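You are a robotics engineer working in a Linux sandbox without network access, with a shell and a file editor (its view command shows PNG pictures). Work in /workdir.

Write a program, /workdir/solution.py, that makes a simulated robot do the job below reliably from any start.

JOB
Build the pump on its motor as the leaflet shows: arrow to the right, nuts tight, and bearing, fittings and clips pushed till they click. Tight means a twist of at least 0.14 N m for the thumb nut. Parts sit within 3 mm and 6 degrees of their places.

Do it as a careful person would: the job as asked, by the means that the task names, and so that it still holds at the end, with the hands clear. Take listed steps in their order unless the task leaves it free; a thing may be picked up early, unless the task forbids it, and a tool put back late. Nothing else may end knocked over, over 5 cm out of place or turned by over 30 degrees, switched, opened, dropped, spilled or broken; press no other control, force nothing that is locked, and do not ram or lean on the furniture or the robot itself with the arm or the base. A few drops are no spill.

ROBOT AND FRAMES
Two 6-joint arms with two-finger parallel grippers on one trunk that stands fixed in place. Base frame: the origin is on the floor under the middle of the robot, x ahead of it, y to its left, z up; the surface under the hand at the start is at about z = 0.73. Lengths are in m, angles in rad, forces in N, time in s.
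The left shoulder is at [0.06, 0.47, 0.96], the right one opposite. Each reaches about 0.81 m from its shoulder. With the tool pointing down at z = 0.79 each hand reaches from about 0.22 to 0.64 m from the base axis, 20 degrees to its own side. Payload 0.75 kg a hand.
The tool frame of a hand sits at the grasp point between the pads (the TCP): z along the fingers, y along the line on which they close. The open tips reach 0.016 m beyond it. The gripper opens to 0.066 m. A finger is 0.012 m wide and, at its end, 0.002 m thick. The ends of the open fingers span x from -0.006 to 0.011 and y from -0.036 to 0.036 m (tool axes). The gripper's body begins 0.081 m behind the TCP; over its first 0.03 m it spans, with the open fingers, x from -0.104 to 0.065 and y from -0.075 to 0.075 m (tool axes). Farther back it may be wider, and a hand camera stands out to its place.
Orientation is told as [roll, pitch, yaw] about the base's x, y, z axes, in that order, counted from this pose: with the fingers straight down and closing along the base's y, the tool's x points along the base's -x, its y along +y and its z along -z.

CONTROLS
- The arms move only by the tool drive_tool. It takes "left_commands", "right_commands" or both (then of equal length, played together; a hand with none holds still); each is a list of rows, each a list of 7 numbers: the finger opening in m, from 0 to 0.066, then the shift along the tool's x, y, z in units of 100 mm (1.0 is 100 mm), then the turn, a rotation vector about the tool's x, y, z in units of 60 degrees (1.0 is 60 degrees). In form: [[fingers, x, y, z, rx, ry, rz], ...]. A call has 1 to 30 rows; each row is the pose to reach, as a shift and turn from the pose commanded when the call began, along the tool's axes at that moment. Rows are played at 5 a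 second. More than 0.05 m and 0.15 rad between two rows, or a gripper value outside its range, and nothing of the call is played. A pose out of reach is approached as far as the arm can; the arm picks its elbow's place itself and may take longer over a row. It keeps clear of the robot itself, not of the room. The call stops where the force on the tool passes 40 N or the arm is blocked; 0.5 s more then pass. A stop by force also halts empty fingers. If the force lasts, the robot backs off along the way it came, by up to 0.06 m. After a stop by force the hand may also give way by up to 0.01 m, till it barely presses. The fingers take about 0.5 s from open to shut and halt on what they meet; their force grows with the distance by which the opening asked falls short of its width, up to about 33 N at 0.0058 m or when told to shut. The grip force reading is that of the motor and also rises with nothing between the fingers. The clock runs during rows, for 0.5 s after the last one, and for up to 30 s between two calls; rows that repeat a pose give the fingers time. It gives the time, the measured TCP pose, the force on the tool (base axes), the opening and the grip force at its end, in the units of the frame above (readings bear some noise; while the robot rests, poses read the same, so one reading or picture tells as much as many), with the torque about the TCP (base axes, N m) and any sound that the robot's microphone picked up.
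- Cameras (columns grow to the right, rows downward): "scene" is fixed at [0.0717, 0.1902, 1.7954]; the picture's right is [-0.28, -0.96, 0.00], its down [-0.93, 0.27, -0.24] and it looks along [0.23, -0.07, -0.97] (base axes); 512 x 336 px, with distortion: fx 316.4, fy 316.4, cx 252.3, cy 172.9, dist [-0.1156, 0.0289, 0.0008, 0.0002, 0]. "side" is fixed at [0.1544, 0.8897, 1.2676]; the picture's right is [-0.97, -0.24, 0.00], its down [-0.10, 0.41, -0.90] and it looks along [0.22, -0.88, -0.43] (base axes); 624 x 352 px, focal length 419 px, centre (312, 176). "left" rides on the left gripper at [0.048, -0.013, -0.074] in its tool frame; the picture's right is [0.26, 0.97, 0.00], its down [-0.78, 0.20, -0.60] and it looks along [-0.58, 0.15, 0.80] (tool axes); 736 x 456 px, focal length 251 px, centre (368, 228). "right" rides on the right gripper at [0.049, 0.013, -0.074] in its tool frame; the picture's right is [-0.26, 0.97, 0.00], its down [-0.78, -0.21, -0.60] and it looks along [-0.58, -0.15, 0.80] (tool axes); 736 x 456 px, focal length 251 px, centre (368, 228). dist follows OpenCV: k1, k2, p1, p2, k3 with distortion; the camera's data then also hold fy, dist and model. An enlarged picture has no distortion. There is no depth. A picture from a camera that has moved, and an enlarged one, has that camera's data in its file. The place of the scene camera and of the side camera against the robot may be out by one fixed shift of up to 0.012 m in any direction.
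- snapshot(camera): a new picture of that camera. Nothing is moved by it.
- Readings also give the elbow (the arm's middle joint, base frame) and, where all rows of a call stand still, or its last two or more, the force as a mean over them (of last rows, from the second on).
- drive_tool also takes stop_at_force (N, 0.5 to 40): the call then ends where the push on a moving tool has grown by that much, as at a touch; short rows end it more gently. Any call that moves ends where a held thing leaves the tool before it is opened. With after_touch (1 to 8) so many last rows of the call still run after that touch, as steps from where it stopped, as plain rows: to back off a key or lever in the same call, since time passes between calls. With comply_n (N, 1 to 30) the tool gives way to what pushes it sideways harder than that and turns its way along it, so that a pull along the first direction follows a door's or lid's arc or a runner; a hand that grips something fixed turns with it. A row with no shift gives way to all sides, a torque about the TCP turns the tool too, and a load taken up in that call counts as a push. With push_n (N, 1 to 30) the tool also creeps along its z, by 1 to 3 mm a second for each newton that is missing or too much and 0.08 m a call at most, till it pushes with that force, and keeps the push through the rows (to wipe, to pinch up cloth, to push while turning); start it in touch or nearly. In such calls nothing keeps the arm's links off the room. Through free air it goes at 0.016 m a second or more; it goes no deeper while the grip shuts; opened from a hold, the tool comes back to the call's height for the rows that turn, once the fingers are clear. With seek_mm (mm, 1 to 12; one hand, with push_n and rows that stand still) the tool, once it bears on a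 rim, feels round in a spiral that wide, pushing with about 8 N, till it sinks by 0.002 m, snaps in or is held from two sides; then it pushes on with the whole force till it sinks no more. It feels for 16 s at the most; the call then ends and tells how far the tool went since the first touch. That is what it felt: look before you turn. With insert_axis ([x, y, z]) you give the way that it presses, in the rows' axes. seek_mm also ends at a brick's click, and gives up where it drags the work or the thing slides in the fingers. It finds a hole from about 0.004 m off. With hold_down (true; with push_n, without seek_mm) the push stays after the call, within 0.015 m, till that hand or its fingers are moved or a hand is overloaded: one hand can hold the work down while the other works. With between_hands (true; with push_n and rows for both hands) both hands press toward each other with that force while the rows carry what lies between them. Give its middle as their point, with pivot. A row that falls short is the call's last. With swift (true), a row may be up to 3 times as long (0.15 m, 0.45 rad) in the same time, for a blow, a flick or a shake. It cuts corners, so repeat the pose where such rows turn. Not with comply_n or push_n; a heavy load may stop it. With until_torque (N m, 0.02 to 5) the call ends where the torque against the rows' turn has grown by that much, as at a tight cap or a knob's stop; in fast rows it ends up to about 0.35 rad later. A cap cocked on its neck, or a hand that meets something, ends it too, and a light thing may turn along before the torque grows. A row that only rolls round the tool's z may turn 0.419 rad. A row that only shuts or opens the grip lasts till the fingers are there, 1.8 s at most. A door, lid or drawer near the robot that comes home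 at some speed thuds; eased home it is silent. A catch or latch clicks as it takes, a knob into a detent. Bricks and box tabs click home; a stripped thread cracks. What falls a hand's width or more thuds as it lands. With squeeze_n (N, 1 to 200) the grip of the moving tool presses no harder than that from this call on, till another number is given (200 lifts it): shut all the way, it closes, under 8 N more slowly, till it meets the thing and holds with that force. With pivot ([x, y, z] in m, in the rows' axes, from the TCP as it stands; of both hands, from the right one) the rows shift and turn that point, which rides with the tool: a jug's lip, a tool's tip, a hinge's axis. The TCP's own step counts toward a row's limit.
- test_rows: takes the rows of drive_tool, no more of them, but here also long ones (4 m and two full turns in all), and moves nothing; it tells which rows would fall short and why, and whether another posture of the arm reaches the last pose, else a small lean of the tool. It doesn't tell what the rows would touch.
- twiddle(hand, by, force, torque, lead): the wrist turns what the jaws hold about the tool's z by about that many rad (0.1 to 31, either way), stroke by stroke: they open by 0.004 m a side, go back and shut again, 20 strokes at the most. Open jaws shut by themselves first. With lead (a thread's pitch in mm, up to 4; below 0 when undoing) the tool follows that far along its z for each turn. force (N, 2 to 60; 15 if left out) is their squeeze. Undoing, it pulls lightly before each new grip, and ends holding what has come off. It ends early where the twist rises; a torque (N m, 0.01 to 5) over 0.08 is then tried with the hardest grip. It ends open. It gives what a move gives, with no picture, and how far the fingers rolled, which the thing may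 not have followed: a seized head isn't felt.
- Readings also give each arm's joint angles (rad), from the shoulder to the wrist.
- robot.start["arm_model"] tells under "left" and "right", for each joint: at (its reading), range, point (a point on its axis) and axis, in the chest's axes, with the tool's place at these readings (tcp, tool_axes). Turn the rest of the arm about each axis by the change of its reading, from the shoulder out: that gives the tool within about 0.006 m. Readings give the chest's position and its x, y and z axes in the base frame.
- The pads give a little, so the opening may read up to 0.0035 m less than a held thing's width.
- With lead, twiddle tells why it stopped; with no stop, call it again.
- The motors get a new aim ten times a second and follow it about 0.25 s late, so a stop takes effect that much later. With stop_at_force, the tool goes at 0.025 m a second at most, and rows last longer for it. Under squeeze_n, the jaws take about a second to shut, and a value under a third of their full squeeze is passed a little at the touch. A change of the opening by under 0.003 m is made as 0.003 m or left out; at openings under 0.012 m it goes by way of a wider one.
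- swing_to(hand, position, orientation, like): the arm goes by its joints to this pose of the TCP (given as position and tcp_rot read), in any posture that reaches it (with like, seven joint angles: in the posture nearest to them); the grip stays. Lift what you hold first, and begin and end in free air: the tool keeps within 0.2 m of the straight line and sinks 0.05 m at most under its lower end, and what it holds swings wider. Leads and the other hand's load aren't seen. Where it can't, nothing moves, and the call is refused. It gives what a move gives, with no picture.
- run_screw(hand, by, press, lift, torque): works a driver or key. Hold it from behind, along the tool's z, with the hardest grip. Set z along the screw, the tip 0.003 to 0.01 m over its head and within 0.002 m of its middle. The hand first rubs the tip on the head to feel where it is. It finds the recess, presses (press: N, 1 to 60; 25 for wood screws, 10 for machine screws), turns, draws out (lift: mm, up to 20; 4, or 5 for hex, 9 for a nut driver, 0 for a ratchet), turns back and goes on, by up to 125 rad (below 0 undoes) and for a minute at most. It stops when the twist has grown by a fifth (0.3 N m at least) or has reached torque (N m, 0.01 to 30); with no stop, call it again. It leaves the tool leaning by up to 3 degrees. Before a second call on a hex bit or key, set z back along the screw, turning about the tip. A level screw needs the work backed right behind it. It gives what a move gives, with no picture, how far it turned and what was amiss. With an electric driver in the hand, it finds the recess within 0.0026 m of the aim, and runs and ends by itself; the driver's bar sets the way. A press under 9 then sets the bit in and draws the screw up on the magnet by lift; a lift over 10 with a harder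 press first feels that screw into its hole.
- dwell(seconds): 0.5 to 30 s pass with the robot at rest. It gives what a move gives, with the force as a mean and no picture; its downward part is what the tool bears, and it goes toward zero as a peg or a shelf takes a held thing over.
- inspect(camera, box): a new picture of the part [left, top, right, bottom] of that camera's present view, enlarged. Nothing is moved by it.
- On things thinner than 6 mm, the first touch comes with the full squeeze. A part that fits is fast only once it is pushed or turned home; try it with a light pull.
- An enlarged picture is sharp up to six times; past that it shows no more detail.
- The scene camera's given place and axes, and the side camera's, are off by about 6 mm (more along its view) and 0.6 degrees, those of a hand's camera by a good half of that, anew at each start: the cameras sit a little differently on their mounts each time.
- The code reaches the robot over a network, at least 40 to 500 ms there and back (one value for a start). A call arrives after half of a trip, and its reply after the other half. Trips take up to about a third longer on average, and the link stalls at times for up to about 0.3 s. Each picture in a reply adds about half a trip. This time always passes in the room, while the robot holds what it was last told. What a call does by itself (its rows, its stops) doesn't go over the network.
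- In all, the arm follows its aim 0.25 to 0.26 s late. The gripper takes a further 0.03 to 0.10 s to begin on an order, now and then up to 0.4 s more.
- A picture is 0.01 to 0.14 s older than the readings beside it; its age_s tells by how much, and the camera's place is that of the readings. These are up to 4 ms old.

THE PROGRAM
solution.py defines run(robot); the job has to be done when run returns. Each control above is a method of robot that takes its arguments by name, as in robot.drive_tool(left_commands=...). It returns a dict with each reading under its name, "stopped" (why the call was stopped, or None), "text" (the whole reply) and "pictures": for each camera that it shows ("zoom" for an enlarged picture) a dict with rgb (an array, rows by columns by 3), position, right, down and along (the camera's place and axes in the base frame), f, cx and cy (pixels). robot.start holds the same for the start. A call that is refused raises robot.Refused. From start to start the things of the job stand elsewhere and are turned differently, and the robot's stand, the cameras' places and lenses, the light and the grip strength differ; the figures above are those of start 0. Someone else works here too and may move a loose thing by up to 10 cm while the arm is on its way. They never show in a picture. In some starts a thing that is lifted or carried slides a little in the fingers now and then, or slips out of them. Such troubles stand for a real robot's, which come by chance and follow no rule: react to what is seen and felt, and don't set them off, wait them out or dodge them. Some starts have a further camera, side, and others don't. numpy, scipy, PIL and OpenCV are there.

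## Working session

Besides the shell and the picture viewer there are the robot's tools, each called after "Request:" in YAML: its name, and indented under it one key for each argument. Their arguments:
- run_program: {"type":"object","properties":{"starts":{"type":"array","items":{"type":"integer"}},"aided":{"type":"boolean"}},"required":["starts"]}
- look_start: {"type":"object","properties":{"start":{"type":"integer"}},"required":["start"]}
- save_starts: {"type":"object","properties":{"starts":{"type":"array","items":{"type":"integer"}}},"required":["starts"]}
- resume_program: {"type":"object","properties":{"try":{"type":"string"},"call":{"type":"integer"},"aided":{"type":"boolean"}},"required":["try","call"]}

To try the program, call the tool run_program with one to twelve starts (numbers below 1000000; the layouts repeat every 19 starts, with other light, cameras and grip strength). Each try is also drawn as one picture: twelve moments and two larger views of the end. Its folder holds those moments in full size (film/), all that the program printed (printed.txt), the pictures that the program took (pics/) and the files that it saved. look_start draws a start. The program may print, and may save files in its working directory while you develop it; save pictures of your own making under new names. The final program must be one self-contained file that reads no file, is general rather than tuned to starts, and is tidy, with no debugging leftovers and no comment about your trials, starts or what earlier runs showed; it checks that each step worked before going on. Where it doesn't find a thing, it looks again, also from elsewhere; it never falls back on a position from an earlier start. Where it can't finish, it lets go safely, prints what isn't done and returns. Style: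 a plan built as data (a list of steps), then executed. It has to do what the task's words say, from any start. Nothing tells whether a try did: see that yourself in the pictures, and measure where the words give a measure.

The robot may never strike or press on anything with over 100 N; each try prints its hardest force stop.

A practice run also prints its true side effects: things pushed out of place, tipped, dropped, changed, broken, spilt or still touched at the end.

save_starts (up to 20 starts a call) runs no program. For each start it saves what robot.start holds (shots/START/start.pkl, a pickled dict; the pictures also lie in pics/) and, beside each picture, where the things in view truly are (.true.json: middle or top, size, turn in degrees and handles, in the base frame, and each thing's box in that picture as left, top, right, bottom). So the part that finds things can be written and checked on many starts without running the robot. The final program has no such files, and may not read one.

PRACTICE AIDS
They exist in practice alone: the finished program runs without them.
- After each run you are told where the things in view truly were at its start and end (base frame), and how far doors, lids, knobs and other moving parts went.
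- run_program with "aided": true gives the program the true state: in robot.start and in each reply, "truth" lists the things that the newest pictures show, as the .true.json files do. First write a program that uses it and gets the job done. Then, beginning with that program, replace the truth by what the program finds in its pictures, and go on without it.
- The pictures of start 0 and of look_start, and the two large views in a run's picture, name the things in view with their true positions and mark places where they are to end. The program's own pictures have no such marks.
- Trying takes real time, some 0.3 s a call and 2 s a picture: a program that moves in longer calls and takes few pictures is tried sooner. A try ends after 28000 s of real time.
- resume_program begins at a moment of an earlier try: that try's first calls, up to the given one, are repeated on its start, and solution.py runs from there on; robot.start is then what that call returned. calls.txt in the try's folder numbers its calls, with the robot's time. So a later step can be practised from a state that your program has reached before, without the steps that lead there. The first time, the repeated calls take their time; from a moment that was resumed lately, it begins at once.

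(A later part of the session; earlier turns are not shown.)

```bash
cd /workdir; cat src/e_models.py src/f_kin.py src/f_parts.py
```

```text
# ---------------------------------------------------------------- the gripper, the motor and the parts

TIP = np.array([2.4, 0.0, 16.0]) * MM
WIDEST = 0.066
STUDS, STUD_TOP = corners(22), 0.1667
BORES = circle(16, 4)


def box(x0, x1, y0, y1):
    return [(x0, y0), (x1, y0), (x1, y1), (x0, y1)]


def finger(side):
    """One shut finger in the tool's frame: a wedge with a window, on its carriage."""
    def spot(x, z, outer=False):
        return x, side * (min(2.1 + 0.43 * (16 - z), 25) if outer else 0.14 + 0.1 * (16 - z)), z
    tip, root = [(-2.7, 16), (7.4, 16)], [(-18.1, -28), (15.8, -28)]
    shape = Shape().line(spot(*tip[0]), spot(*tip[1])).line(spot(*tip[1], True), spot(*root[1], True))
    for a, b in [*zip(tip, root), ((1.1, -1.9), (-8.0, -28)), ((1.1, -1.9), (6.3, -28))]:
        shape.line(spot(*a), spot(*b))
    heel = [(-18.1, -28), (16, -29), (26, -36), (30, -45), (27, -53), (-24, -46), (-22, -55)]
    for outline in (tip + root, heel, box(-19, 20, -76, -50)):
        shape.solid([spot(*corner, outer) for corner in outline for outer in (False, True)])
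    return shape


FINGERS = {side: finger(side) for side in (-1, 1)}
PALM = (Shape().block(box(-21, 22, -75, 75), -106, -74).block(box(-35, 35, -38, 38), -235, -100)
        .block(box(-106, -30, -28, 28), -140, -92).block(box(22, 67, -27, 27), -112, -62))


def fingers(opening):
    return Shape().add(FINGERS[-1], shift(y=-opening / 2)).add(FINGERS[1], shift(y=opening / 2))


def motor_shape():
    shape = Shape().drum(38, 8, 38, 32).drum(29.5, 32, 29.5, 85, rims=(True, False)).slab(29, 5, 85, 90)
    shape.drum(4, 90, 4, 100.2, rims=(False, True)).ring(3.2, 101)
    for stud in STUDS:
        shape.drum(2.3, 90, 2.3, 164.4, stud, rims=(False, False)).ball(2.3, (*stud, 164.4))
    for screw in box(-45, 45, -52, 52):
        shape.ring(4.5, 9, screw)
    return shape


def plate_shape(low, high, rings=()):
    shape = Shape().slab(29, 5.1, low, high)
    for radius, centres in [(3.1, STUDS), *rings]:
        for centre in centres:
            shape.ring(radius, high, centre)
    return shape


def bearing_shape():
    shape = Shape().drum(14.5, 0, 14.5, 13.5).drum(14.5, 13.5, 13.8, 14, rims=(False, False))
    for radius in (13.2, 10.2, 8.95, 4.2):
        shape.ring(radius, 14)
    return shape


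def cartridge_shape():
    shape = Shape().drum(4.5, 0, 6, 1.5, rims=(True, False)).drum(6, 1.5, 6, 16.4)
    return shape.drum(6, 16.4, 5.4, 17, rims=(False, False)).drum(4.7, 17, 3.9, 18)


def cover_shape():
    arrow = [(19.2, 0), (3.7, 9.3), (3.7, 3.2), (-17.5, 3.2), (-17.5, -3.2), (3.7, -3.2), (3.7, -9.3)]
    shape = plate_shape(0, 30).loop(arrow, 30)
    port = Shape().drum(9, 29, 9, 37, rims=(True, False)).drum(11.5, 37, 11.5, 40).ring(6.6, 40)
    for side in (-1, 1):
        shape.add(port, frame(rot(side * 90 * DEG * Y), (0, 0, 15 * MM)))
    return shape


def nut_shape():
    return Shape().drum(7, 0, 7, 5).drum(9.78, 5, 9.78, 14).ring(2.84, 14).ring(2.84, 0)


def fitting_shape():
    shape = Shape().drum(4.7, 0, 6.2, 1.5).drum(6.2, 1.5, 6.2, 10, rims=(False, True))
    shape.ring(6.3, 3.9).ring(6.3, 5.8).drum(11.1, 10, 11.1, 13).drum(9, 13, 9, 18)
    shape.prism(circle(13.86, 6, phase=30 * DEG), 18, 30).drum(6.1, 30, 6.1, 37)
    return shape.drum(6.9, 37, 6, 44).drum(6.9, 44, 6, 51).drum(6.4, 51, 4.9, 54)


def clip_shape():
    flat = Shape().prism(box(-14, 14, 21.6, 34), -6.5, 6.5)
    for low, high in ((3.6, 6.5), (-6.5, -3.6)):
        flat.prism(box(-14, 14, 18, 21.6), low, high)
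        for s in (-1, 1):
            flat.prism([(14 * s, 0), (14 * s, 18), (9.6 * s, 18), (9.6 * s, 2.8), (11.6 * s, 0)], low, high)
    return Shape().add(flat, turn(90 * DEG * X))


def holder_shape():
    shape = Shape().prism(corners(52), 0, 6)
    for nest in corners(26):
        shape.drum(9, 6, 9, 10, nest).ring(6.6, 10, nest)
    return shape


MOTOR_BODY, MOTOR_PLATE = motor_shape(), Shape().prism(box(-55, 55, -62, 62), 0, 8)
MOTOR = Shape().add(MOTOR_BODY).add(MOTOR_PLATE)
MOTOR_CLOUD = MOTOR.cloud(0.003)
LEAFLET_HALF, LEAFLET_SLOPE = 0.212, np.array([0.5, 0.0, 0.866])
LEAFLET = Shape().solid([(x, y, z) for x, z in ((0, 0), (152, 263), (170, 0)) for y in (-212, 212)])
BASE_PLATE = Shape().block(box(-300, 178, -602, 602), 778, 838)
# ---------------------------------------------------------------- arm geometry

JOINTS = [0, 1, 3, 4, 5, 6]
FINGERS_DOWN = np.diag([-1.0, 1.0, -1.0])


class Linkage:
    """Waist, shoulder, elbow and a spherical wrist, from the robot's own account of them."""

    def __init__(self, model, chest):
        self.zero, self.limits, points, axes = (np.array(model[key], float)[JOINTS]
                                                for key in ("at", "range", "point", "axis"))
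        self.points, self.axes = points + chest, unit(axes)
        tool_axes = Rotation.from_matrix(np.transpose(model["tool_axes"])).as_matrix()
        self.tool = frame(tool_axes, np.add(model["tcp"], chest))
        straight_wrist = self.zero * (1, 1, 1, 0, 0, 0)
        self.tool, self.points, self.axes = self.forward(straight_wrist)
        self.zero = straight_wrist
        self.shoulder = self.points[1]
        self.upper, self.fore = self.points[2] - self.shoulder, self.points[4] - self.points[2]
        self.length = norm(self.upper) + norm(self.fore)
        self.wrist_in_tool = apply(inv(self.tool), self.points[4])

    def forward(self, angles):
        """The tool's pose, and a point and the direction of each joint's axis."""
        chain, points, axes = np.eye(4), [], []
        for point, axis, angle in zip(self.points, self.axes, angles - self.zero):
            points.append(apply(chain, point))
            axes.append(chain[:3, :3] @ axis)
            spin = rot(axis * angle)
            chain = chain @ frame(spin, point - spin @ point)
        return chain @ self.tool, np.array(points), np.array(axes)

    def jacobian(self, angles):
        tool, points, axes = self.forward(angles)
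        return np.hstack([np.cross(axes, tool[:3, 3] - points), axes]).T

    def slack(self, poses):
        """How much farther the wrist could go from the shoulder."""
        wrist = poses[..., :3, :3] @ self.wrist_in_tool + poses[..., :3, 3]
        return self.length - np.linalg.norm(wrist - self.shoulder, axis=-1)

    def solve(self, poses):
        """Joint angles for each pose, with the elbow up; not a number where it is out of reach."""
        def about(axis, a, b):
            return np.arctan2(np.cross(a, b) @ axis, (a * b).sum(axis=-1) - (a @ axis) * (b @ axis))

        def spin(axis, angle):
            cross, angle = cross_matrix(axis), np.asarray(angle)[..., None, None]
            return np.eye(3) + np.sin(angle) * cross + (1 - np.cos(angle)) * (cross @ cross)
        reach = poses[..., :3, :3] @ self.wrist_in_tool + poses[..., :3, 3] - self.shoulder
        cosine = ((reach ** 2).sum(axis=-1) - self.upper @ self.upper - self.fore @ self.fore) / (
            2 * norm(self.upper) * norm(self.fore))
        waist_axis, pitch_axis, elbow_axis, roll_axis, bend_axis, spin_axis = self.axes
        elbow = np.arccos(np.where(np.abs(cosine) < 1, cosine, np.nan)) - about(elbow_axis, self.upper, self.fore)
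        waist = about(waist_axis, self.upper + self.fore, reach)
        pitch = about(pitch_axis, self.upper + spin(elbow_axis, elbow) @ self.fore,
                      (spin(waist_axis, -waist) @ reach[..., None])[..., 0])
        arm = spin(waist_axis, waist) @ spin(pitch_axis, pitch) @ spin(elbow_axis, elbow)
        basis = np.column_stack([roll_axis, bend_axis, np.cross(roll_axis, bend_axis)])
        rest = basis.T @ np.swapaxes(arm, -1, -2) @ poses[..., :3, :3] @ self.tool[:3, :3].T @ basis
        wrist = (np.arctan2(rest[..., 1, 0], -rest[..., 2, 0]), np.arccos(np.clip(rest[..., 0, 0], -1, 1)),
                 np.arctan2(rest[..., 0, 1], rest[..., 0, 2]) * np.sign(spin_axis @ roll_axis))
        return self.zero + np.stack([waist, pitch, elbow, *wrist], axis=-1)
# ---------------------------------------------------------------- kinds of things

ROUND = 24
GRIP_OVERRUN = 0.0003


def spins(count):
    return np.array([turn(2 * np.pi * k / count * Z) for k in range(count)])


def hoop(radius, z, count=16):
    return np.column_stack([circle(radius, count), np.full(count, z)]) * MM


class Mark:
    """A patch of colour that tells a thing from itself turned round, and the mix of channels that shows it."""

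    def __init__(self, marked, plain, mix, reverse):
        self.patches, self.mix, self.reverse = (marked, plain), mix, reverse

    def evidence(self, shape, pose, view, blockers):
        eye, tones = view.pose[:3, 3], []
        for patch, share in zip(self.patches, (0.5, 0.2)):
            points = apply(pose, patch[~shape.hides(patch, apply(inv(pose), eye), -0.06 * MM)])
            points = points[~blockers.hides(points, eye, 0.8 * MM) & view.holds(view.project(points)[0])]
            if len(points) < 3:
                return 0.0
            tones.append(np.quantile(np.log(view.colours(points) + 6) @ self.mix, share))
        return tones[0] - tones[1] - 0.5


WINGS = np.array([(x, s * y, 30) for x, y in ((5, 4.5), (5, 6.5), (7, 5), (9, 4.6)) for s in (-1, 1)]) * MM
ARROW = Mark(WINGS, WINGS * (-1, 1, 1), (0, 3, 0), turn(np.pi * Z))
BLACK_END = Mark(np.vstack([hoop(2.5, 18), hoop(4.3, 17.5)]),
                 np.vstack([hoop(6, 5), hoop(6, 12), hoop(5.4, 17)]), (-1.6, 1.6, 0), shift(z=0.018) @ turn(np.pi * X))


class Kind:
    """A model with its tints against the wood, its symmetry about z, the sides that it may lie on, and the
    pinches by which it is held and pushed."""

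    def __init__(self, name, shape, tints, folds, downs, pinches=(), pushes=(), mass=0.01, squash=None, mark=None):
        self.name, self.shape, self.tints, self.folds = name, shape, np.reshape(tints, (-1, 2)), folds
        self.mass, self.squash, self.mark = mass, squash, mark
        self.gripped = shape.narrowed(1 - (squash + GRIP_OVERRUN) / pinches[0].width) if squash else shape
        self.vertices, self.cloud = shape.vertices(), shape.cloud(0.003)
        self.middle = (self.vertices.min(axis=0) + self.vertices.max(axis=0)) / 2
        self.radius = np.linalg.norm(self.vertices - self.middle, axis=1).max()
        self.rests, self.is_plate = [self.rest(down) for down in downs], self.radius > 0.035
        ways = [(pinch, way) for pinch in pinches for way in ((1, -1) if folds % 2 or pinch.line[2] else (1,))]
        self.grasps = [Grasp(pinch, lean, way) for pinch, way in ways for lean in np.arange(-180, 180, 7.5) * DEG]
        self.makeshifts = [Grasp(pinch, lean, way, aside) for pinch, way in ways
                           for lean in np.arange(-180, 180, 3.75) * DEG for aside in (0, -0.003, 0.003)]
        self.pushes = [Grasp(pinch, lean, push=True) for pinch in pushes for lean in np.arange(-67.5, 68, 7.5) * DEG]

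    def rest(self, down):
        """The pose on a level surface through the origin, with that side down and the middle over it."""
        pose = frame(align(down, -Z))
        return moved(pose, -np.append(apply(pose, self.middle)[:2], apply(pose, self.vertices)[:, 2].min()))

    def yaws(self, rest):
        """The distinct ways to turn the resting thing about the vertical."""
        count = 24 // self.folds if abs(rest[2, 2]) > 0.9 else 24
        return spins(24)[:count]

    def settled(self, pose, ground):
        """The resting pose nearest to this one, on a surface of that height."""
        rest = max(self.rests, key=lambda rest: self.likeness(rest, pose))
        twin = max(spins(self.folds), key=lambda twin: (rest @ twin)[2, :3] @ pose[2, :3])
        level = frame(align(pose[:3, :3] @ (rest @ twin)[2, :3], Z) @ pose[:3, :3])
        return moved(level, np.append((apply(pose, self.middle) - apply(level, self.middle))[:2], ground + rest[2, 3]))

    def twin(self, pose, like):
        """The pose, turned within the kind's symmetry to be as near as can be to another."""
        relative = pose[:3, :3].T @ like[:3, :3]
        angle = np.arctan2(relative[1, 0] - relative[0, 1], relative[0, 0] + relative[1, 1])
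        pitch = 2 * np.pi / self.folds
        return pose @ turn((angle if self.folds == ROUND else round(angle / pitch) * pitch) * Z)

    def likeness(self, rest, pose):
        return ((rest @ spins(self.folds))[:, 2, :3] @ pose[2, :3]).max()

    def is_reversed(self, pose, view, blockers):
        if not self.mark:
            return False
        own, other = (self.mark.evidence(self.shape, p, view, blockers) for p in (pose, pose @ self.mark.reverse))
        log("   mark", self.name, round(own, 2), round(other, 2))
        return other > own + 0.2

    def resembles(self, tint):
        return any(norm(tint - own) < 0.2 + 0.35 * norm(own) for own in self.tints)


class Pinch:
    """Where the fingertips go on a part, their closing line and their opening (in mm), what that costs, and how
    much more if the part is to be seated so."""

    def __init__(self, point, line, width, cost=0.0, clumsy=0.0):
        self.point, self.line, self.width = np.multiply(point, MM), unit(line), width * MM
        self.cost, self.clumsy = cost, clumsy


class Grasp:
    """A pinch at a lean, perhaps with the part nearer to one finger: the part's pose in the tool's frame."""

    def __init__(self, pinch, lean, way=1, aside=0.0, push=False):
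        self.tip = TIP + push * np.sign(lean) * 0.005 * X + aside * Y
        axes = align(Y, way * pinch.line) @ rot(-lean * Y) @ FINGERS_DOWN
        self.pose = inv(frame(axes, pinch.point - axes @ self.tip))
        self.width, self.clumsy, self.lean = pinch.width, pinch.clumsy, lean
        self.cost = pinch.cost + 3 * push * lean ** 2 + 100 * abs(aside)


class Thing:
    """A thing and its pose: in the base frame on the table, in the motor's frame on the pump, and in the
    tool's frame, with its width between the fingers, in a hand."""

    def __init__(self, kind, pose, width=None):
        self.kind, self.pose, self.width, self.cost = kind, pose, width, 0
        self.anchor, self.sure, self.unseen = None, True, 0

    def middle(self):
        return apply(self.pose, self.kind.middle)

    def is_perched(self):
        """Whether the loose thing lies on top of the pump."""
        return bool(self.middle()[2] > MOTOR_FOOT + 0.08)


GREY, BRASS = (-0.16, 0.23), (0.08, -0.42)
BEARING = Kind("bearing", bearing_shape(), [(0.03, 0.06), (0.15, -0.12)], ROUND, [-Z],
               [Pinch(5 * Z, X, 29), Pinch(7 * Z, X, 29, 0.2)], [Pinch(17 * Z, X, 12)], mass=0.04)
HOUSING = Kind("bearing housing", plate_shape(0, 22, [(17.2, [(0, 0)])]), GREY, 4, [-Z], [Pinch(9 * Z, X, 58)],
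               [Pinch(25 * Z, X, 44)], mass=0.08)
DIAPHRAGM = Kind("diaphragm", plate_shape(7, 11, [(6.56, BORES), (8.63, BORES)]).drum(10, 0, 10, 7), (0.17, -0.34),
                 4, [-Z], [Pinch(6 * Z, X, 58)], [Pinch(14 * Z, X + Y, 10)], squash=0.0015)
VALVE_PLATE = Kind("valve plate", plate_shape(0, 12, [(6.32, BORES)]), GREY, 4, [-Z],
                   [Pinch(4.5 * Z, X, 58), Pinch(6.5 * Z, X, 58, 0.2)], [Pinch(15 * Z, X + Y, 10)], mass=0.04)
CARTRIDGE = Kind("cartridge", cartridge_shape(), (0.45, 0.05), ROUND, [-Z, X, Z], [Pinch(12 * Z, X, 12)],
                 [Pinch(21 * Z, X, 2)], mark=BLACK_END)
COVER = Kind("cover", cover_shape(), GREY, 1, [-Z],
             [Pinch(14 * Z, Y, 58), Pinch((0, 17, 20), X, 58, 3), Pinch((0, -17, 20), X, 58, 3)],
             [Pinch(33 * Z, X, 10), Pinch(33 * Z, Y, 10)], mass=0.08, mark=ARROW)
KNURL = Pinch(7.5 * Z, X, 20)
NUT = Kind("thumb nut", nut_shape(), BRASS, ROUND, [-Z, X, Z], [KNURL], mass=0.02)
FITTING = Kind("fitting", fitting_shape(), GREY, 6, [X], [Pinch(24 * Z, X, 24)], [Pinch(33 * Z, X, 17.5)])
CLIP = Kind("clip", clip_shape(), (-0.64, 0.77), 2, [Y, -Z, X, Z],
            [Pinch(27 * Z, X, 28, clumsy=6), Pinch(26 * Z, Y, 13), Pinch(29 * Z, Y, 13, 0.4),
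             Pinch((11.5, 0, 17), Z, 34, 1.5, np.inf)], [Pinch(37 * Z, X, 17)])
HOLDER = Kind("holder", holder_shape(), (-0.33, 0.42), 4, [-Z])
KINDS = (BEARING, HOUSING, DIAPHRAGM, VALVE_PLATE, CARTRIDGE, COVER, NUT, FITTING, CLIP, HOLDER)
```

```bash
cd /workdir; cat src/g_arm.py src/h_sight.py
```

```text
# ---------------------------------------------------------------- moving an arm

FRICTION_BAND = np.array([4.5, 2.0, 7.0, 2.5, 3.0, 6.5]) * 1e-3
REST_SCATTER = np.array([1.5, 2.0, 2.0, 3.0, 3.0, 3.0]) * 1e-3
STIFFNESS = np.array([88.0, 220.0, 220.0, 55.0, 100.0, 45.0])
ROW_SHIFT, ROW_TURN = 0.045, 0.135


class Friction:
    """A Kalman filter over what keeps the joints short of their aims: the offset of the commanded pose,
    a drifting rest, each joint's friction, the shoulder's friction under load, and weights that sag."""

    COMMAND, DRIFT, BAND, LOAD = slice(0, 6), slice(6, 12), slice(12, 19), 22

    def __init__(self, linkage, joints):
        self.linkage = linkage
        self.state = np.concatenate([np.zeros(12), FRICTION_BAND, [0.27, 0.5, 0.76, 0.05, 0]])
        self.cov = np.diag([*[0] * 6, *REST_SCATTER, *0.2 * FRICTION_BAND, 0.05, 0.2, 0.2, 0.06, 0]) ** 2
        self.bounds = np.outer((0.4, 1.7), self.state[self.BAND])
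        self.lose_command(joints)

    def reset(self, index, value, deviation):
        self.state[index], self.cov[index], self.cov[:, index] = value, 0, 0
        index = np.arange(len(self.state))[index]
        self.cov[index, index] = np.square(deviation)

    def lose_command(self, joints):
        self.anchor = self.linkage.forward(joints)[0][:3, 3]
        self.reset(self.COMMAND, 0, [0.006] * 3 + [0.015] * 3)

    def doubt(self):
        """Makes the next rest count for more."""
        self.cov[self.DRIFT, self.DRIFT] += np.diag(1.3 * REST_SCATTER) ** 2

    def bear(self, mass):
        self.reset(self.LOAD, mass, 0.5 * mass)

    def rows(self, joints, way):
        tool, points, axes = self.linkage.forward(joints)
        weights = 9.81 * np.array([(np.cross(place - points, Z) * axes).sum(axis=1) * (np.arange(6) < last)
                                   for place, last in ((points[2], 2), (points[4], 3), (tool[:3, 3], 6))]).T
        weights /= STIFFNESS[:, None]
        lever = np.eye(6)
        lever[:3, 3:] = -cross_matrix(tool[:3, 3] - self.anchor)
        command = np.linalg.pinv(self.linkage.jacobian(joints), 0.005) @ lever
        loaded = way * np.eye(6)[1] * abs(weights[1] @ (0.8, 1.0, 0.5 + self.state[self.LOAD]))
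        return np.column_stack([-command, np.eye(6), np.eye(6) * way, loaded, weights, weights[:, 2]])

    def offset(self, joints, way=0):
        return self.rows(joints, way) @ self.state

    def learn(self, joints, miss, travel, way, distance):
        """Takes in a rest: `travel` is how far each joint has gone since it last turned round."""
        self.cov[self.DRIFT, self.DRIFT] += np.diag(REST_SCATTER * min(0.2 + 2 * distance, 1)) ** 2
        sliding = (np.abs(way) == 1) & (travel * way > 0.002)
        rows = self.rows(joints, np.where(np.abs(travel) > 0.002, np.sign(travel), way))
        doubt = rows @ self.cov @ rows.T + np.diag(REST_SCATTER ** 2 * np.where(sliding, 1, 4))
        miss = miss - rows @ self.state
        gain = self.cov @ rows.T @ np.linalg.inv(doubt)
        self.state += gain @ miss
        self.cov -= gain @ rows @ self.cov
        self.state[self.BAND] = np.clip(self.state[self.BAND], *self.bounds)


class Errors:
    """A Kalman filter over what the readings miss: each arm's joint offsets, play and tool mount, and
    the motor's pose."""

    PLAY = np.array([2.5, 1.5, 1.5, 2.0, 2.0, 2.0]) * 1e-3
    MOTOR = slice(36, 42)

    def __init__(self):
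        arm = [0.015, 0.007, 0.007, 0.06, 0.06, 0.06, *self.PLAY, *[0.001] * 3, *[0.005] * 3]
        self.cov = np.diag(arm + arm + [0.1, 0.1, 0.001, 0.002, 0.002, 0.04]) ** 2
        self.state, self.motor_guess = np.zeros(42), shift(0.45, 0, MOTOR_FOOT)

    def block(self, side, k):
        first = 18 * HANDS.index(side) + 6 * k
        return slice(first, first + 6)

    def joints(self, side):
        return self.state[self.block(side, 0)] + self.state[self.block(side, 1)]

    def mount(self, side):
        return moved(np.eye(4), self.state[self.block(side, 2)])

    def motor(self):
        return moved(self.motor_guess, self.state[self.MOTOR])

    def loosen(self, side, travel):
        """After a move the play seen before it says less."""
        play, kept = self.block(side, 1), 0.9 * np.exp(-np.abs(travel) / 0.06)
        self.state[play] *= kept
        self.cov[play] *= kept[:, None]
        self.cov[:, play] *= kept
        self.cov[play, play] += np.diag((1 - kept ** 2) * self.PLAY ** 2)

    def slope(self, arm, point, on_motor):
        """How each error would seem to move a thing at that point, as the arm's camera sees it."""
        tool, slope, lever = arm.tool(), np.zeros((6, 42)), np.eye(6)
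        lever[:3, 3:] = -cross_matrix(point - tool[:3, 3])
        slope[:, self.block(arm.side, 0)] = slope[:, self.block(arm.side, 1)] = arm.linkage.jacobian(arm.posture())
        slope[:, self.block(arm.side, 2)] = np.kron(np.eye(2), tool[:3, :3])
        slope = -lever @ slope
        if on_motor:
            slope[:, self.MOTOR] = np.eye(6)
            slope[:3, 39:] = -cross_matrix(point - self.motor()[:3, 3])
        return slope

    def update(self, slope, prior_cov, step, cov):
        """Takes in a fit that moved by `step` from its prior and left the covariance `cov`."""
        gain = self.cov @ slope.T @ np.linalg.inv(prior_cov)
        change = gain @ step
        self.state += change
        self.cov += np.diag((0.04 * change) ** 2) - gain @ (prior_cov - cov) @ gain.T


class Arm:
    """One arm, driven by its joints. `errors` holds what sight has shown to be wrong in its readings."""

    def __init__(self, robot, side, errors):
        self.robot, self.side, self.errors = robot, side, errors
        self.linkage = Linkage(robot.start["arm_model"][side], robot.start["chest position"])
        self.outward, self.clicks, self.jaws = np.sign(self.linkage.shoulder[1]), 0, WIDEST
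        self.read(robot.start)
        self.friction = Friction(self.linkage, self.joints)
        self.aim = self.joints + self.friction.offset(self.joints)
        self.picture = View(robot.start["pictures"][side])
        self.camera = inv(self.linkage.forward(self.joints)[0]) @ self.picture.pose
        self.held, self.slipped = None, False

    def read(self, reply):
        def get(name):
            return reply[f"{self.side}_{name}"]
        self.joints, self.opening = np.array(get("joint angles"))[JOINTS], get("opening")
        self.force = np.array(reply.get(f"{self.side}_mean force") or get("wrist_force"))
        self.torque, self.reply = np.array(get("torque")), reply
        self.clicks += "snap" in str(reply.get("heard"))

    def posture(self):
        return self.joints + self.errors.joints(self.side)

    def tool_at(self, posture):
        return self.linkage.forward(posture)[0] @ self.errors.mount(self.side)

    def tool(self):
        return self.tool_at(self.posture())

    def posture_for(self, tool):
        return self.linkage.solve(tool @ inv(self.errors.mount(self.side)))

    def send(self, aims, jaws=None, **options):
        """Plays the joint aims, one a row; tells why the robot stopped, if it did."""
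        jaws = np.broadcast_to(self.jaws if jaws is None else jaws, len(aims))
        before = self.joints
        for first in range(0, len(aims), 30):
            origin = inv(self.linkage.forward(self.aim)[0])
            steps = [origin @ self.linkage.forward(aim)[0] for aim in aims[first:first + 30]]
            rows = [[float(v) for v in (width, *step[:3, 3] * 10, *rotvec(step) / (60 * DEG))]
                    for width, step in zip(jaws[first:], steps)]
            self.read(self.robot.drive_tool(**{f"{self.side}_commands": rows}, **options))
            self.aim, self.jaws = aims[first + len(rows) - 1], rows[-1][0]
            if self.reply["stopped"]:
                self.slipped |= "left the tool" in self.reply["stopped"]
                self.lose_aim()
                break
        self.errors.loosen(self.side, self.joints - before)
        return self.reply["stopped"]

    def lose_aim(self):
        """After a stop the robot aims at about where the arm is."""
        self.friction.lose_command(self.joints)
        self.aim = self.joints + self.friction.offset(self.joints)

    def spaced(self, aims):
        """The aims, with rows put between those that lie too far apart."""
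        rows = [self.aim]
        for aim in aims:
            start, count = rows[-1], 0
            while True:
                count += 1
                part = [start + (aim - start) * k / count for k in range(count + 1)]
                poses = [self.linkage.forward(q)[0] for q in part]
                steps = [gap(b, a) for a, b in zip(poses, poses[1:])]
                if all(norm(s[:3]) < ROW_SHIFT and norm(s[3:]) < ROW_TURN for s in steps):
                    break
            rows += part[1:]
        return rows[1:]

    def follow(self, postures, free=True, settle=3, **options):
        """Goes through the postures, each joint led by its friction, and comes to rest at the last."""
        if np.isnan(postures).any():
            raise Setback("out of reach")
        before, shown = self.joints, self.errors.joints(self.side)
        goals = np.array(postures) - shown
        aims, way, turned = [], np.zeros(6), before
        for step, goal in zip(np.diff([before, *goals], axis=0), goals):
            turned = np.where(way * step < 0, goal - step, turned)
            way = np.clip(np.where(way * step < 0, 0, way) + step / 0.001, -1, 1)
            aims.append(goal + self.friction.offset(goal, way))
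        rows = self.spaced(aims + aims[-1:] * settle + [goals[-1] + self.friction.offset(goals[-1])])
        stopped = self.send(rows, **options)
        trace_move(self, goals[-1], before, way)
        if free and not stopped:
            self.friction.learn(self.joints, aims[-1] - self.joints, self.joints - turned, way,
                                norm(self.joints - before))
        return stopped

    def line(self, start, end, pace):
        """Postures on the straight way between two tool poses, `pace` metres apart."""
        step = gap(end, start)
        count = int(np.ceil(max(norm(step[:3]), 0.2 * norm(step[3:]), 1e-9) / pace))
        postures = self.posture_for(np.array([blend(start, end, (k + 1) / count) for k in range(count)]))
        if np.isnan(postures).any():
            raise Setback("out of reach")
        return postures

    def glide(self, tool, pace=0.008, **options):
        return self.follow(self.line(self.tool(), tool, pace), **options)

    def press(self, force, point, tool=None, shares=(0.4, 0.7, 1, 1, 1), **options):
        """Leans on a point with that force: each joint aims beyond its place by what the force bends it back."""
        posture = self.posture() if tool is None else self.posture_for(tool)
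        if np.isnan(posture).any():
            raise Setback("out of reach")
        moment = np.cross(point - self.tool_at(posture)[:3, 3], force)
        bend = self.linkage.jacobian(posture).T @ np.append(force, moment) / STIFFNESS
        rest = posture - self.errors.joints(self.side)
        aims = [rest + share * bend + self.friction.offset(rest, np.clip(share * bend / 0.003, -1, 1))
                for share in shares]
        return self.send(self.spaced(aims), **options)

    def ease(self):
        """Takes any push off the hand, where it stands."""
        rest = self.joints + self.friction.offset(self.joints)
        if np.abs(rest - self.aim).max() > 0.008:
            self.send(self.spaced([(rest + self.aim) / 2, rest, rest]))

    def grip(self, width, **options):
        return self.send([self.aim] * 3, np.clip(width, 0, WIDEST), **options)

    def carry(self, thing):
        """Notes what the hand holds from now on, if anything."""
        self.held, self.slipped = thing, False
        self.friction.bear(thing.kind.mass if thing else 0)

    def has_lost(self):
        """Whether the part has left the fingers: they close after a hard one, but not after a soft one."""
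        return bool(self.held and (self.opening < 0.6 * self.held.width or self.held.kind.squash and self.slipped))

    def look(self, points=None, margin=0.01, most=5.0):
        """A picture of the hand's camera, enlarged round the points; its pose is in the tool's frame."""
        if points is None:
            return View(self.robot.snapshot(camera=self.side)["pictures"][self.side], self.camera)
        pixels, depth = self.picture.placed(self.tool() @ self.camera).project(points)
        size = self.picture.size
        pad = (margin * self.picture.f / depth)[:, None]
        low, high = np.clip((pixels - pad).min(axis=0), 0, size), np.clip((pixels + pad).max(axis=0), 0, size)
        half = size / 2 * np.clip(((high - low) / size).max(), 1 / most, 1)
        middle = np.clip((low + high) / 2, half, size - half)
        window = [int(round(v)) for v in (*(middle - half), *(middle + half))]
        return View(self.robot.inspect(camera=self.side, box=window)["pictures"]["zoom"], self.camera)
# ---------------------------------------------------------------- seeing

PARKED = {"left": (0.28, 0.47, 1.06), "right": (0.28, -0.47, 1.06)}
GOOD_FIT = 0.38


def leaning(yaw, lean):
    """The tool's axes when its camera's side, lowered by `lean`, faces away from the direction `yaw`."""
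    return rot(yaw * Z) @ rot(-lean * Y) @ FINGERS_DOWN


def tilts(angle):
    return [np.zeros(3), *(s * angle * axis for axis in (X, Y, Z) for s in (-1, 1))]


class Eyes:
    """Fits the models to the hand cameras' pictures and keeps the arms' errors up to date."""

    def __init__(self, errors):
        self.errors, self.built = errors, {}
        self.rebuild()

    def rebuild(self):
        """Makes the pump's model anew from the motor and the parts that are on it."""
        self.tower = Shape().add(MOTOR_BODY)
        for part in self.built.values():
            self.tower.add(part.kind.shape, part.pose)
        self.pump = Shape().add(self.tower).add(MOTOR_PLATE)
        self.pump_cloud = np.vstack([MOTOR_CLOUD, *(apply(p.pose, p.kind.cloud) for p in self.built.values())])

    def blockers(self, arm, with_held=True):
        shape = fingers(arm.opening)
        if arm.held and with_held:
            shape.add(arm.held.kind.shape, arm.held.pose)
        return Shape().add(shape, arm.tool(), edges=False)

    def find_fingers(self, arm):
        """Sets the camera's place against the fingers from a picture of them."""
        for width in (0.044, 0.036, 0.052):
            arm.grip(width)
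            arm.grip(width)
            view = arm.look(apply(arm.tool(), [TIP - 0.012 * Z + s * width / 2 * Y for s in (-1, 1)]), 0.012)
            cov = spread((0.003, 0.003, 0.006), 0.4 * DEG, view.pose, -view.pose[:3, 3])
            guesses = [moved(np.eye(4), depth * view.pose[:3, 2]) for depth in (0, -0.005, 0.005, -0.01, 0.01)]
            fit = locate(fingers(arm.opening), [view], guesses, cov, 0.008, tries=6, prior=np.eye(4))
            note("fingers", fit)
            if fit.support > 0.45:
                arm.camera = inv(fit.pose) @ arm.camera
                return
        raise Setback(f"the {arm.side} camera doesn't show its fingers")

    def sight(self, arm, view, shape, prior, own_cov=None, guesses=None, reach=None, blockers=None):
        """The fit of a model near its prior pose. Without a covariance of its own it stands on the motor."""
        tool = arm.tool()
        view = view.placed(tool @ view.pose)
        slope = self.errors.slope(arm, prior[:3, 3], own_cov is None)
        cov = slope @ self.errors.cov @ slope.T + spread(0.0003, 0.1 * DEG) + (0 if own_cov is None else own_cov)
        blockers = blockers or self.blockers(arm)
        reach = reach or 3 * np.sqrt(np.trace(cov[:3, :3]) / 3) + 0.001
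        fit = locate(shape, [view], guesses or [prior], cov, reach, blockers, prior=prior)
        fit.good = fit.support > GOOD_FIT and fit.surprise < 6
        if fit.good:
            self.errors.update(slope, cov, gap(fit.pose, prior), fit.cov)
            fit.seen = arm.tool() @ inv(tool) @ fit.pose
        note("sight", fit)
        return fit

    def see_pump(self, arm, view=None, rough=False, blockers=None, guide=None):
        """Fits the pump, or only the part of it that is named as the guide."""
        motor, shape = self.errors.motor(), self.pump
        if guide:
            shape = Shape().add(shape, edges=False).add(self.built[guide].kind.shape, self.built[guide].pose)
        view = view or arm.look(apply(motor, shape.vertices()), 0.04 if rough else 0.008)
        guesses = [moved(motor, (0, 0, 0, *tilt)) for tilt in tilts(4 * DEG)] if rough else None
        return self.sight(arm, view, shape, motor, None, guesses, 0.05 if rough else None, blockers)

    def pump_top(self, arm, kind, pose):
        """A picture of a part, whose pose is in the motor's frame, and of the pump beside it."""
        level = min(apply(pose, kind.vertices)[:, 2].min(), STUD_TOP - 0.012)
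        plate = [(*np.multiply(c, MM), level + z) for c in corners(29) for z in (-0.012, 0.005)]
        return arm.look(apply(self.errors.motor(), np.vstack([plate, apply(pose, kind.vertices)])), 0.003)

    def list_part(self, name, part):
        """Puts a part into the pump's model, or with None takes it out."""
        self.built = {key: p for key, p in {**self.built, name: part}.items() if p}
        self.rebuild()

    def see_built(self, arm, name, guide=None):
        """Where a listed part lies in the motor's frame, if it is seen near its place."""
        part = self.built[name]
        kind, view = part.kind, self.pump_top(arm, part.kind, part.pose)
        self.list_part(name, None)
        self.see_pump(arm, view, False, self.blockers(arm).add(kind.shape, self.errors.motor() @ part.pose), guide)
        motor = self.errors.motor()
        cov = spread((0.001, 0.001, 0.003), 2 * DEG, motor @ part.pose)
        fit = self.sight(arm, view, kind.shape, motor @ part.pose, cov, blockers=self.blockers(arm).add(self.pump, motor))
        self.list_part(name, part)
        return kind.twin(inv(self.errors.motor()) @ fit.seen, part.pose) if fit.good and fit.support > 0.48 else None

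    def see_load(self, arm, view=None):
        """Finds how the held part sits in the fingers: it may have slid along its axis or swung between the pads.
        Tells whether it could be made out."""
        held = arm.held
        if arm.has_lost():
            raise Setback(f"the {held.kind.name} isn't in the fingers")
        view = view or arm.look(apply(arm.tool() @ held.pose, held.kind.vertices), 0.006)
        blockers = fingers(arm.opening).add(self.pump, inv(arm.tool()) @ self.errors.motor(), edges=False)
        fresh = held.anchor is None
        prior = held.pose if fresh else held.anchor
        for looseness, swings in ((1, [0]), (3, [0, -12, 12, -25, 25, -40, 40])):
            guesses = [shift(*TIP) @ turn(swing * DEG * Y) @ shift(*-TIP) @ held.pose for swing in swings]
            across = 0.0008 if fresh else 0.00025
            cov = looseness ** 2 * (spread((across, across, 0.001), 0, prior)
                                    + spread(0, DEG * np.array([0.8, 3.0, 0.8]), lever=prior[:3, 3] - TIP))
            fit = locate(held.kind.gripped, [view], guesses, cov, 0.003 * looseness, blockers, prior=prior)
            note("load", fit)
            if fit.support > GOOD_FIT:
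                held.pose, held.unseen = fit.pose, 0
                if fresh or fit.surprise * looseness > 3:
                    held.anchor = fit.pose
                return True
        held.unseen += 1
        return False

    def spot_motor(self, arm):
        """Searches a wide picture for the motor; tells where it seems to stand, or None."""
        view = arm.look()
        view = view.placed(arm.tool() @ view.pose)
        guesses = [shift(x, y, MOTOR_FOOT) for x in (0.35, 0.43, 0.51, 0.59) for y in np.arange(-0.32, 0.33, 0.08)]
        guesses = [g for g in guesses if view.holds(view.project(g[:3, 3] + 0.05 * Z)[0], 30)]
        cov = spread((0.06, 0.06, 0.02), 4 * DEG)
        fit = locate(MOTOR, [view], guesses, cov, 0.05, self.blockers(arm), tries=8, cell=2, reaches=(8, 5, 3))
        note("spot", fit)
        return fit.pose if fit.support > GOOD_FIT else None
```

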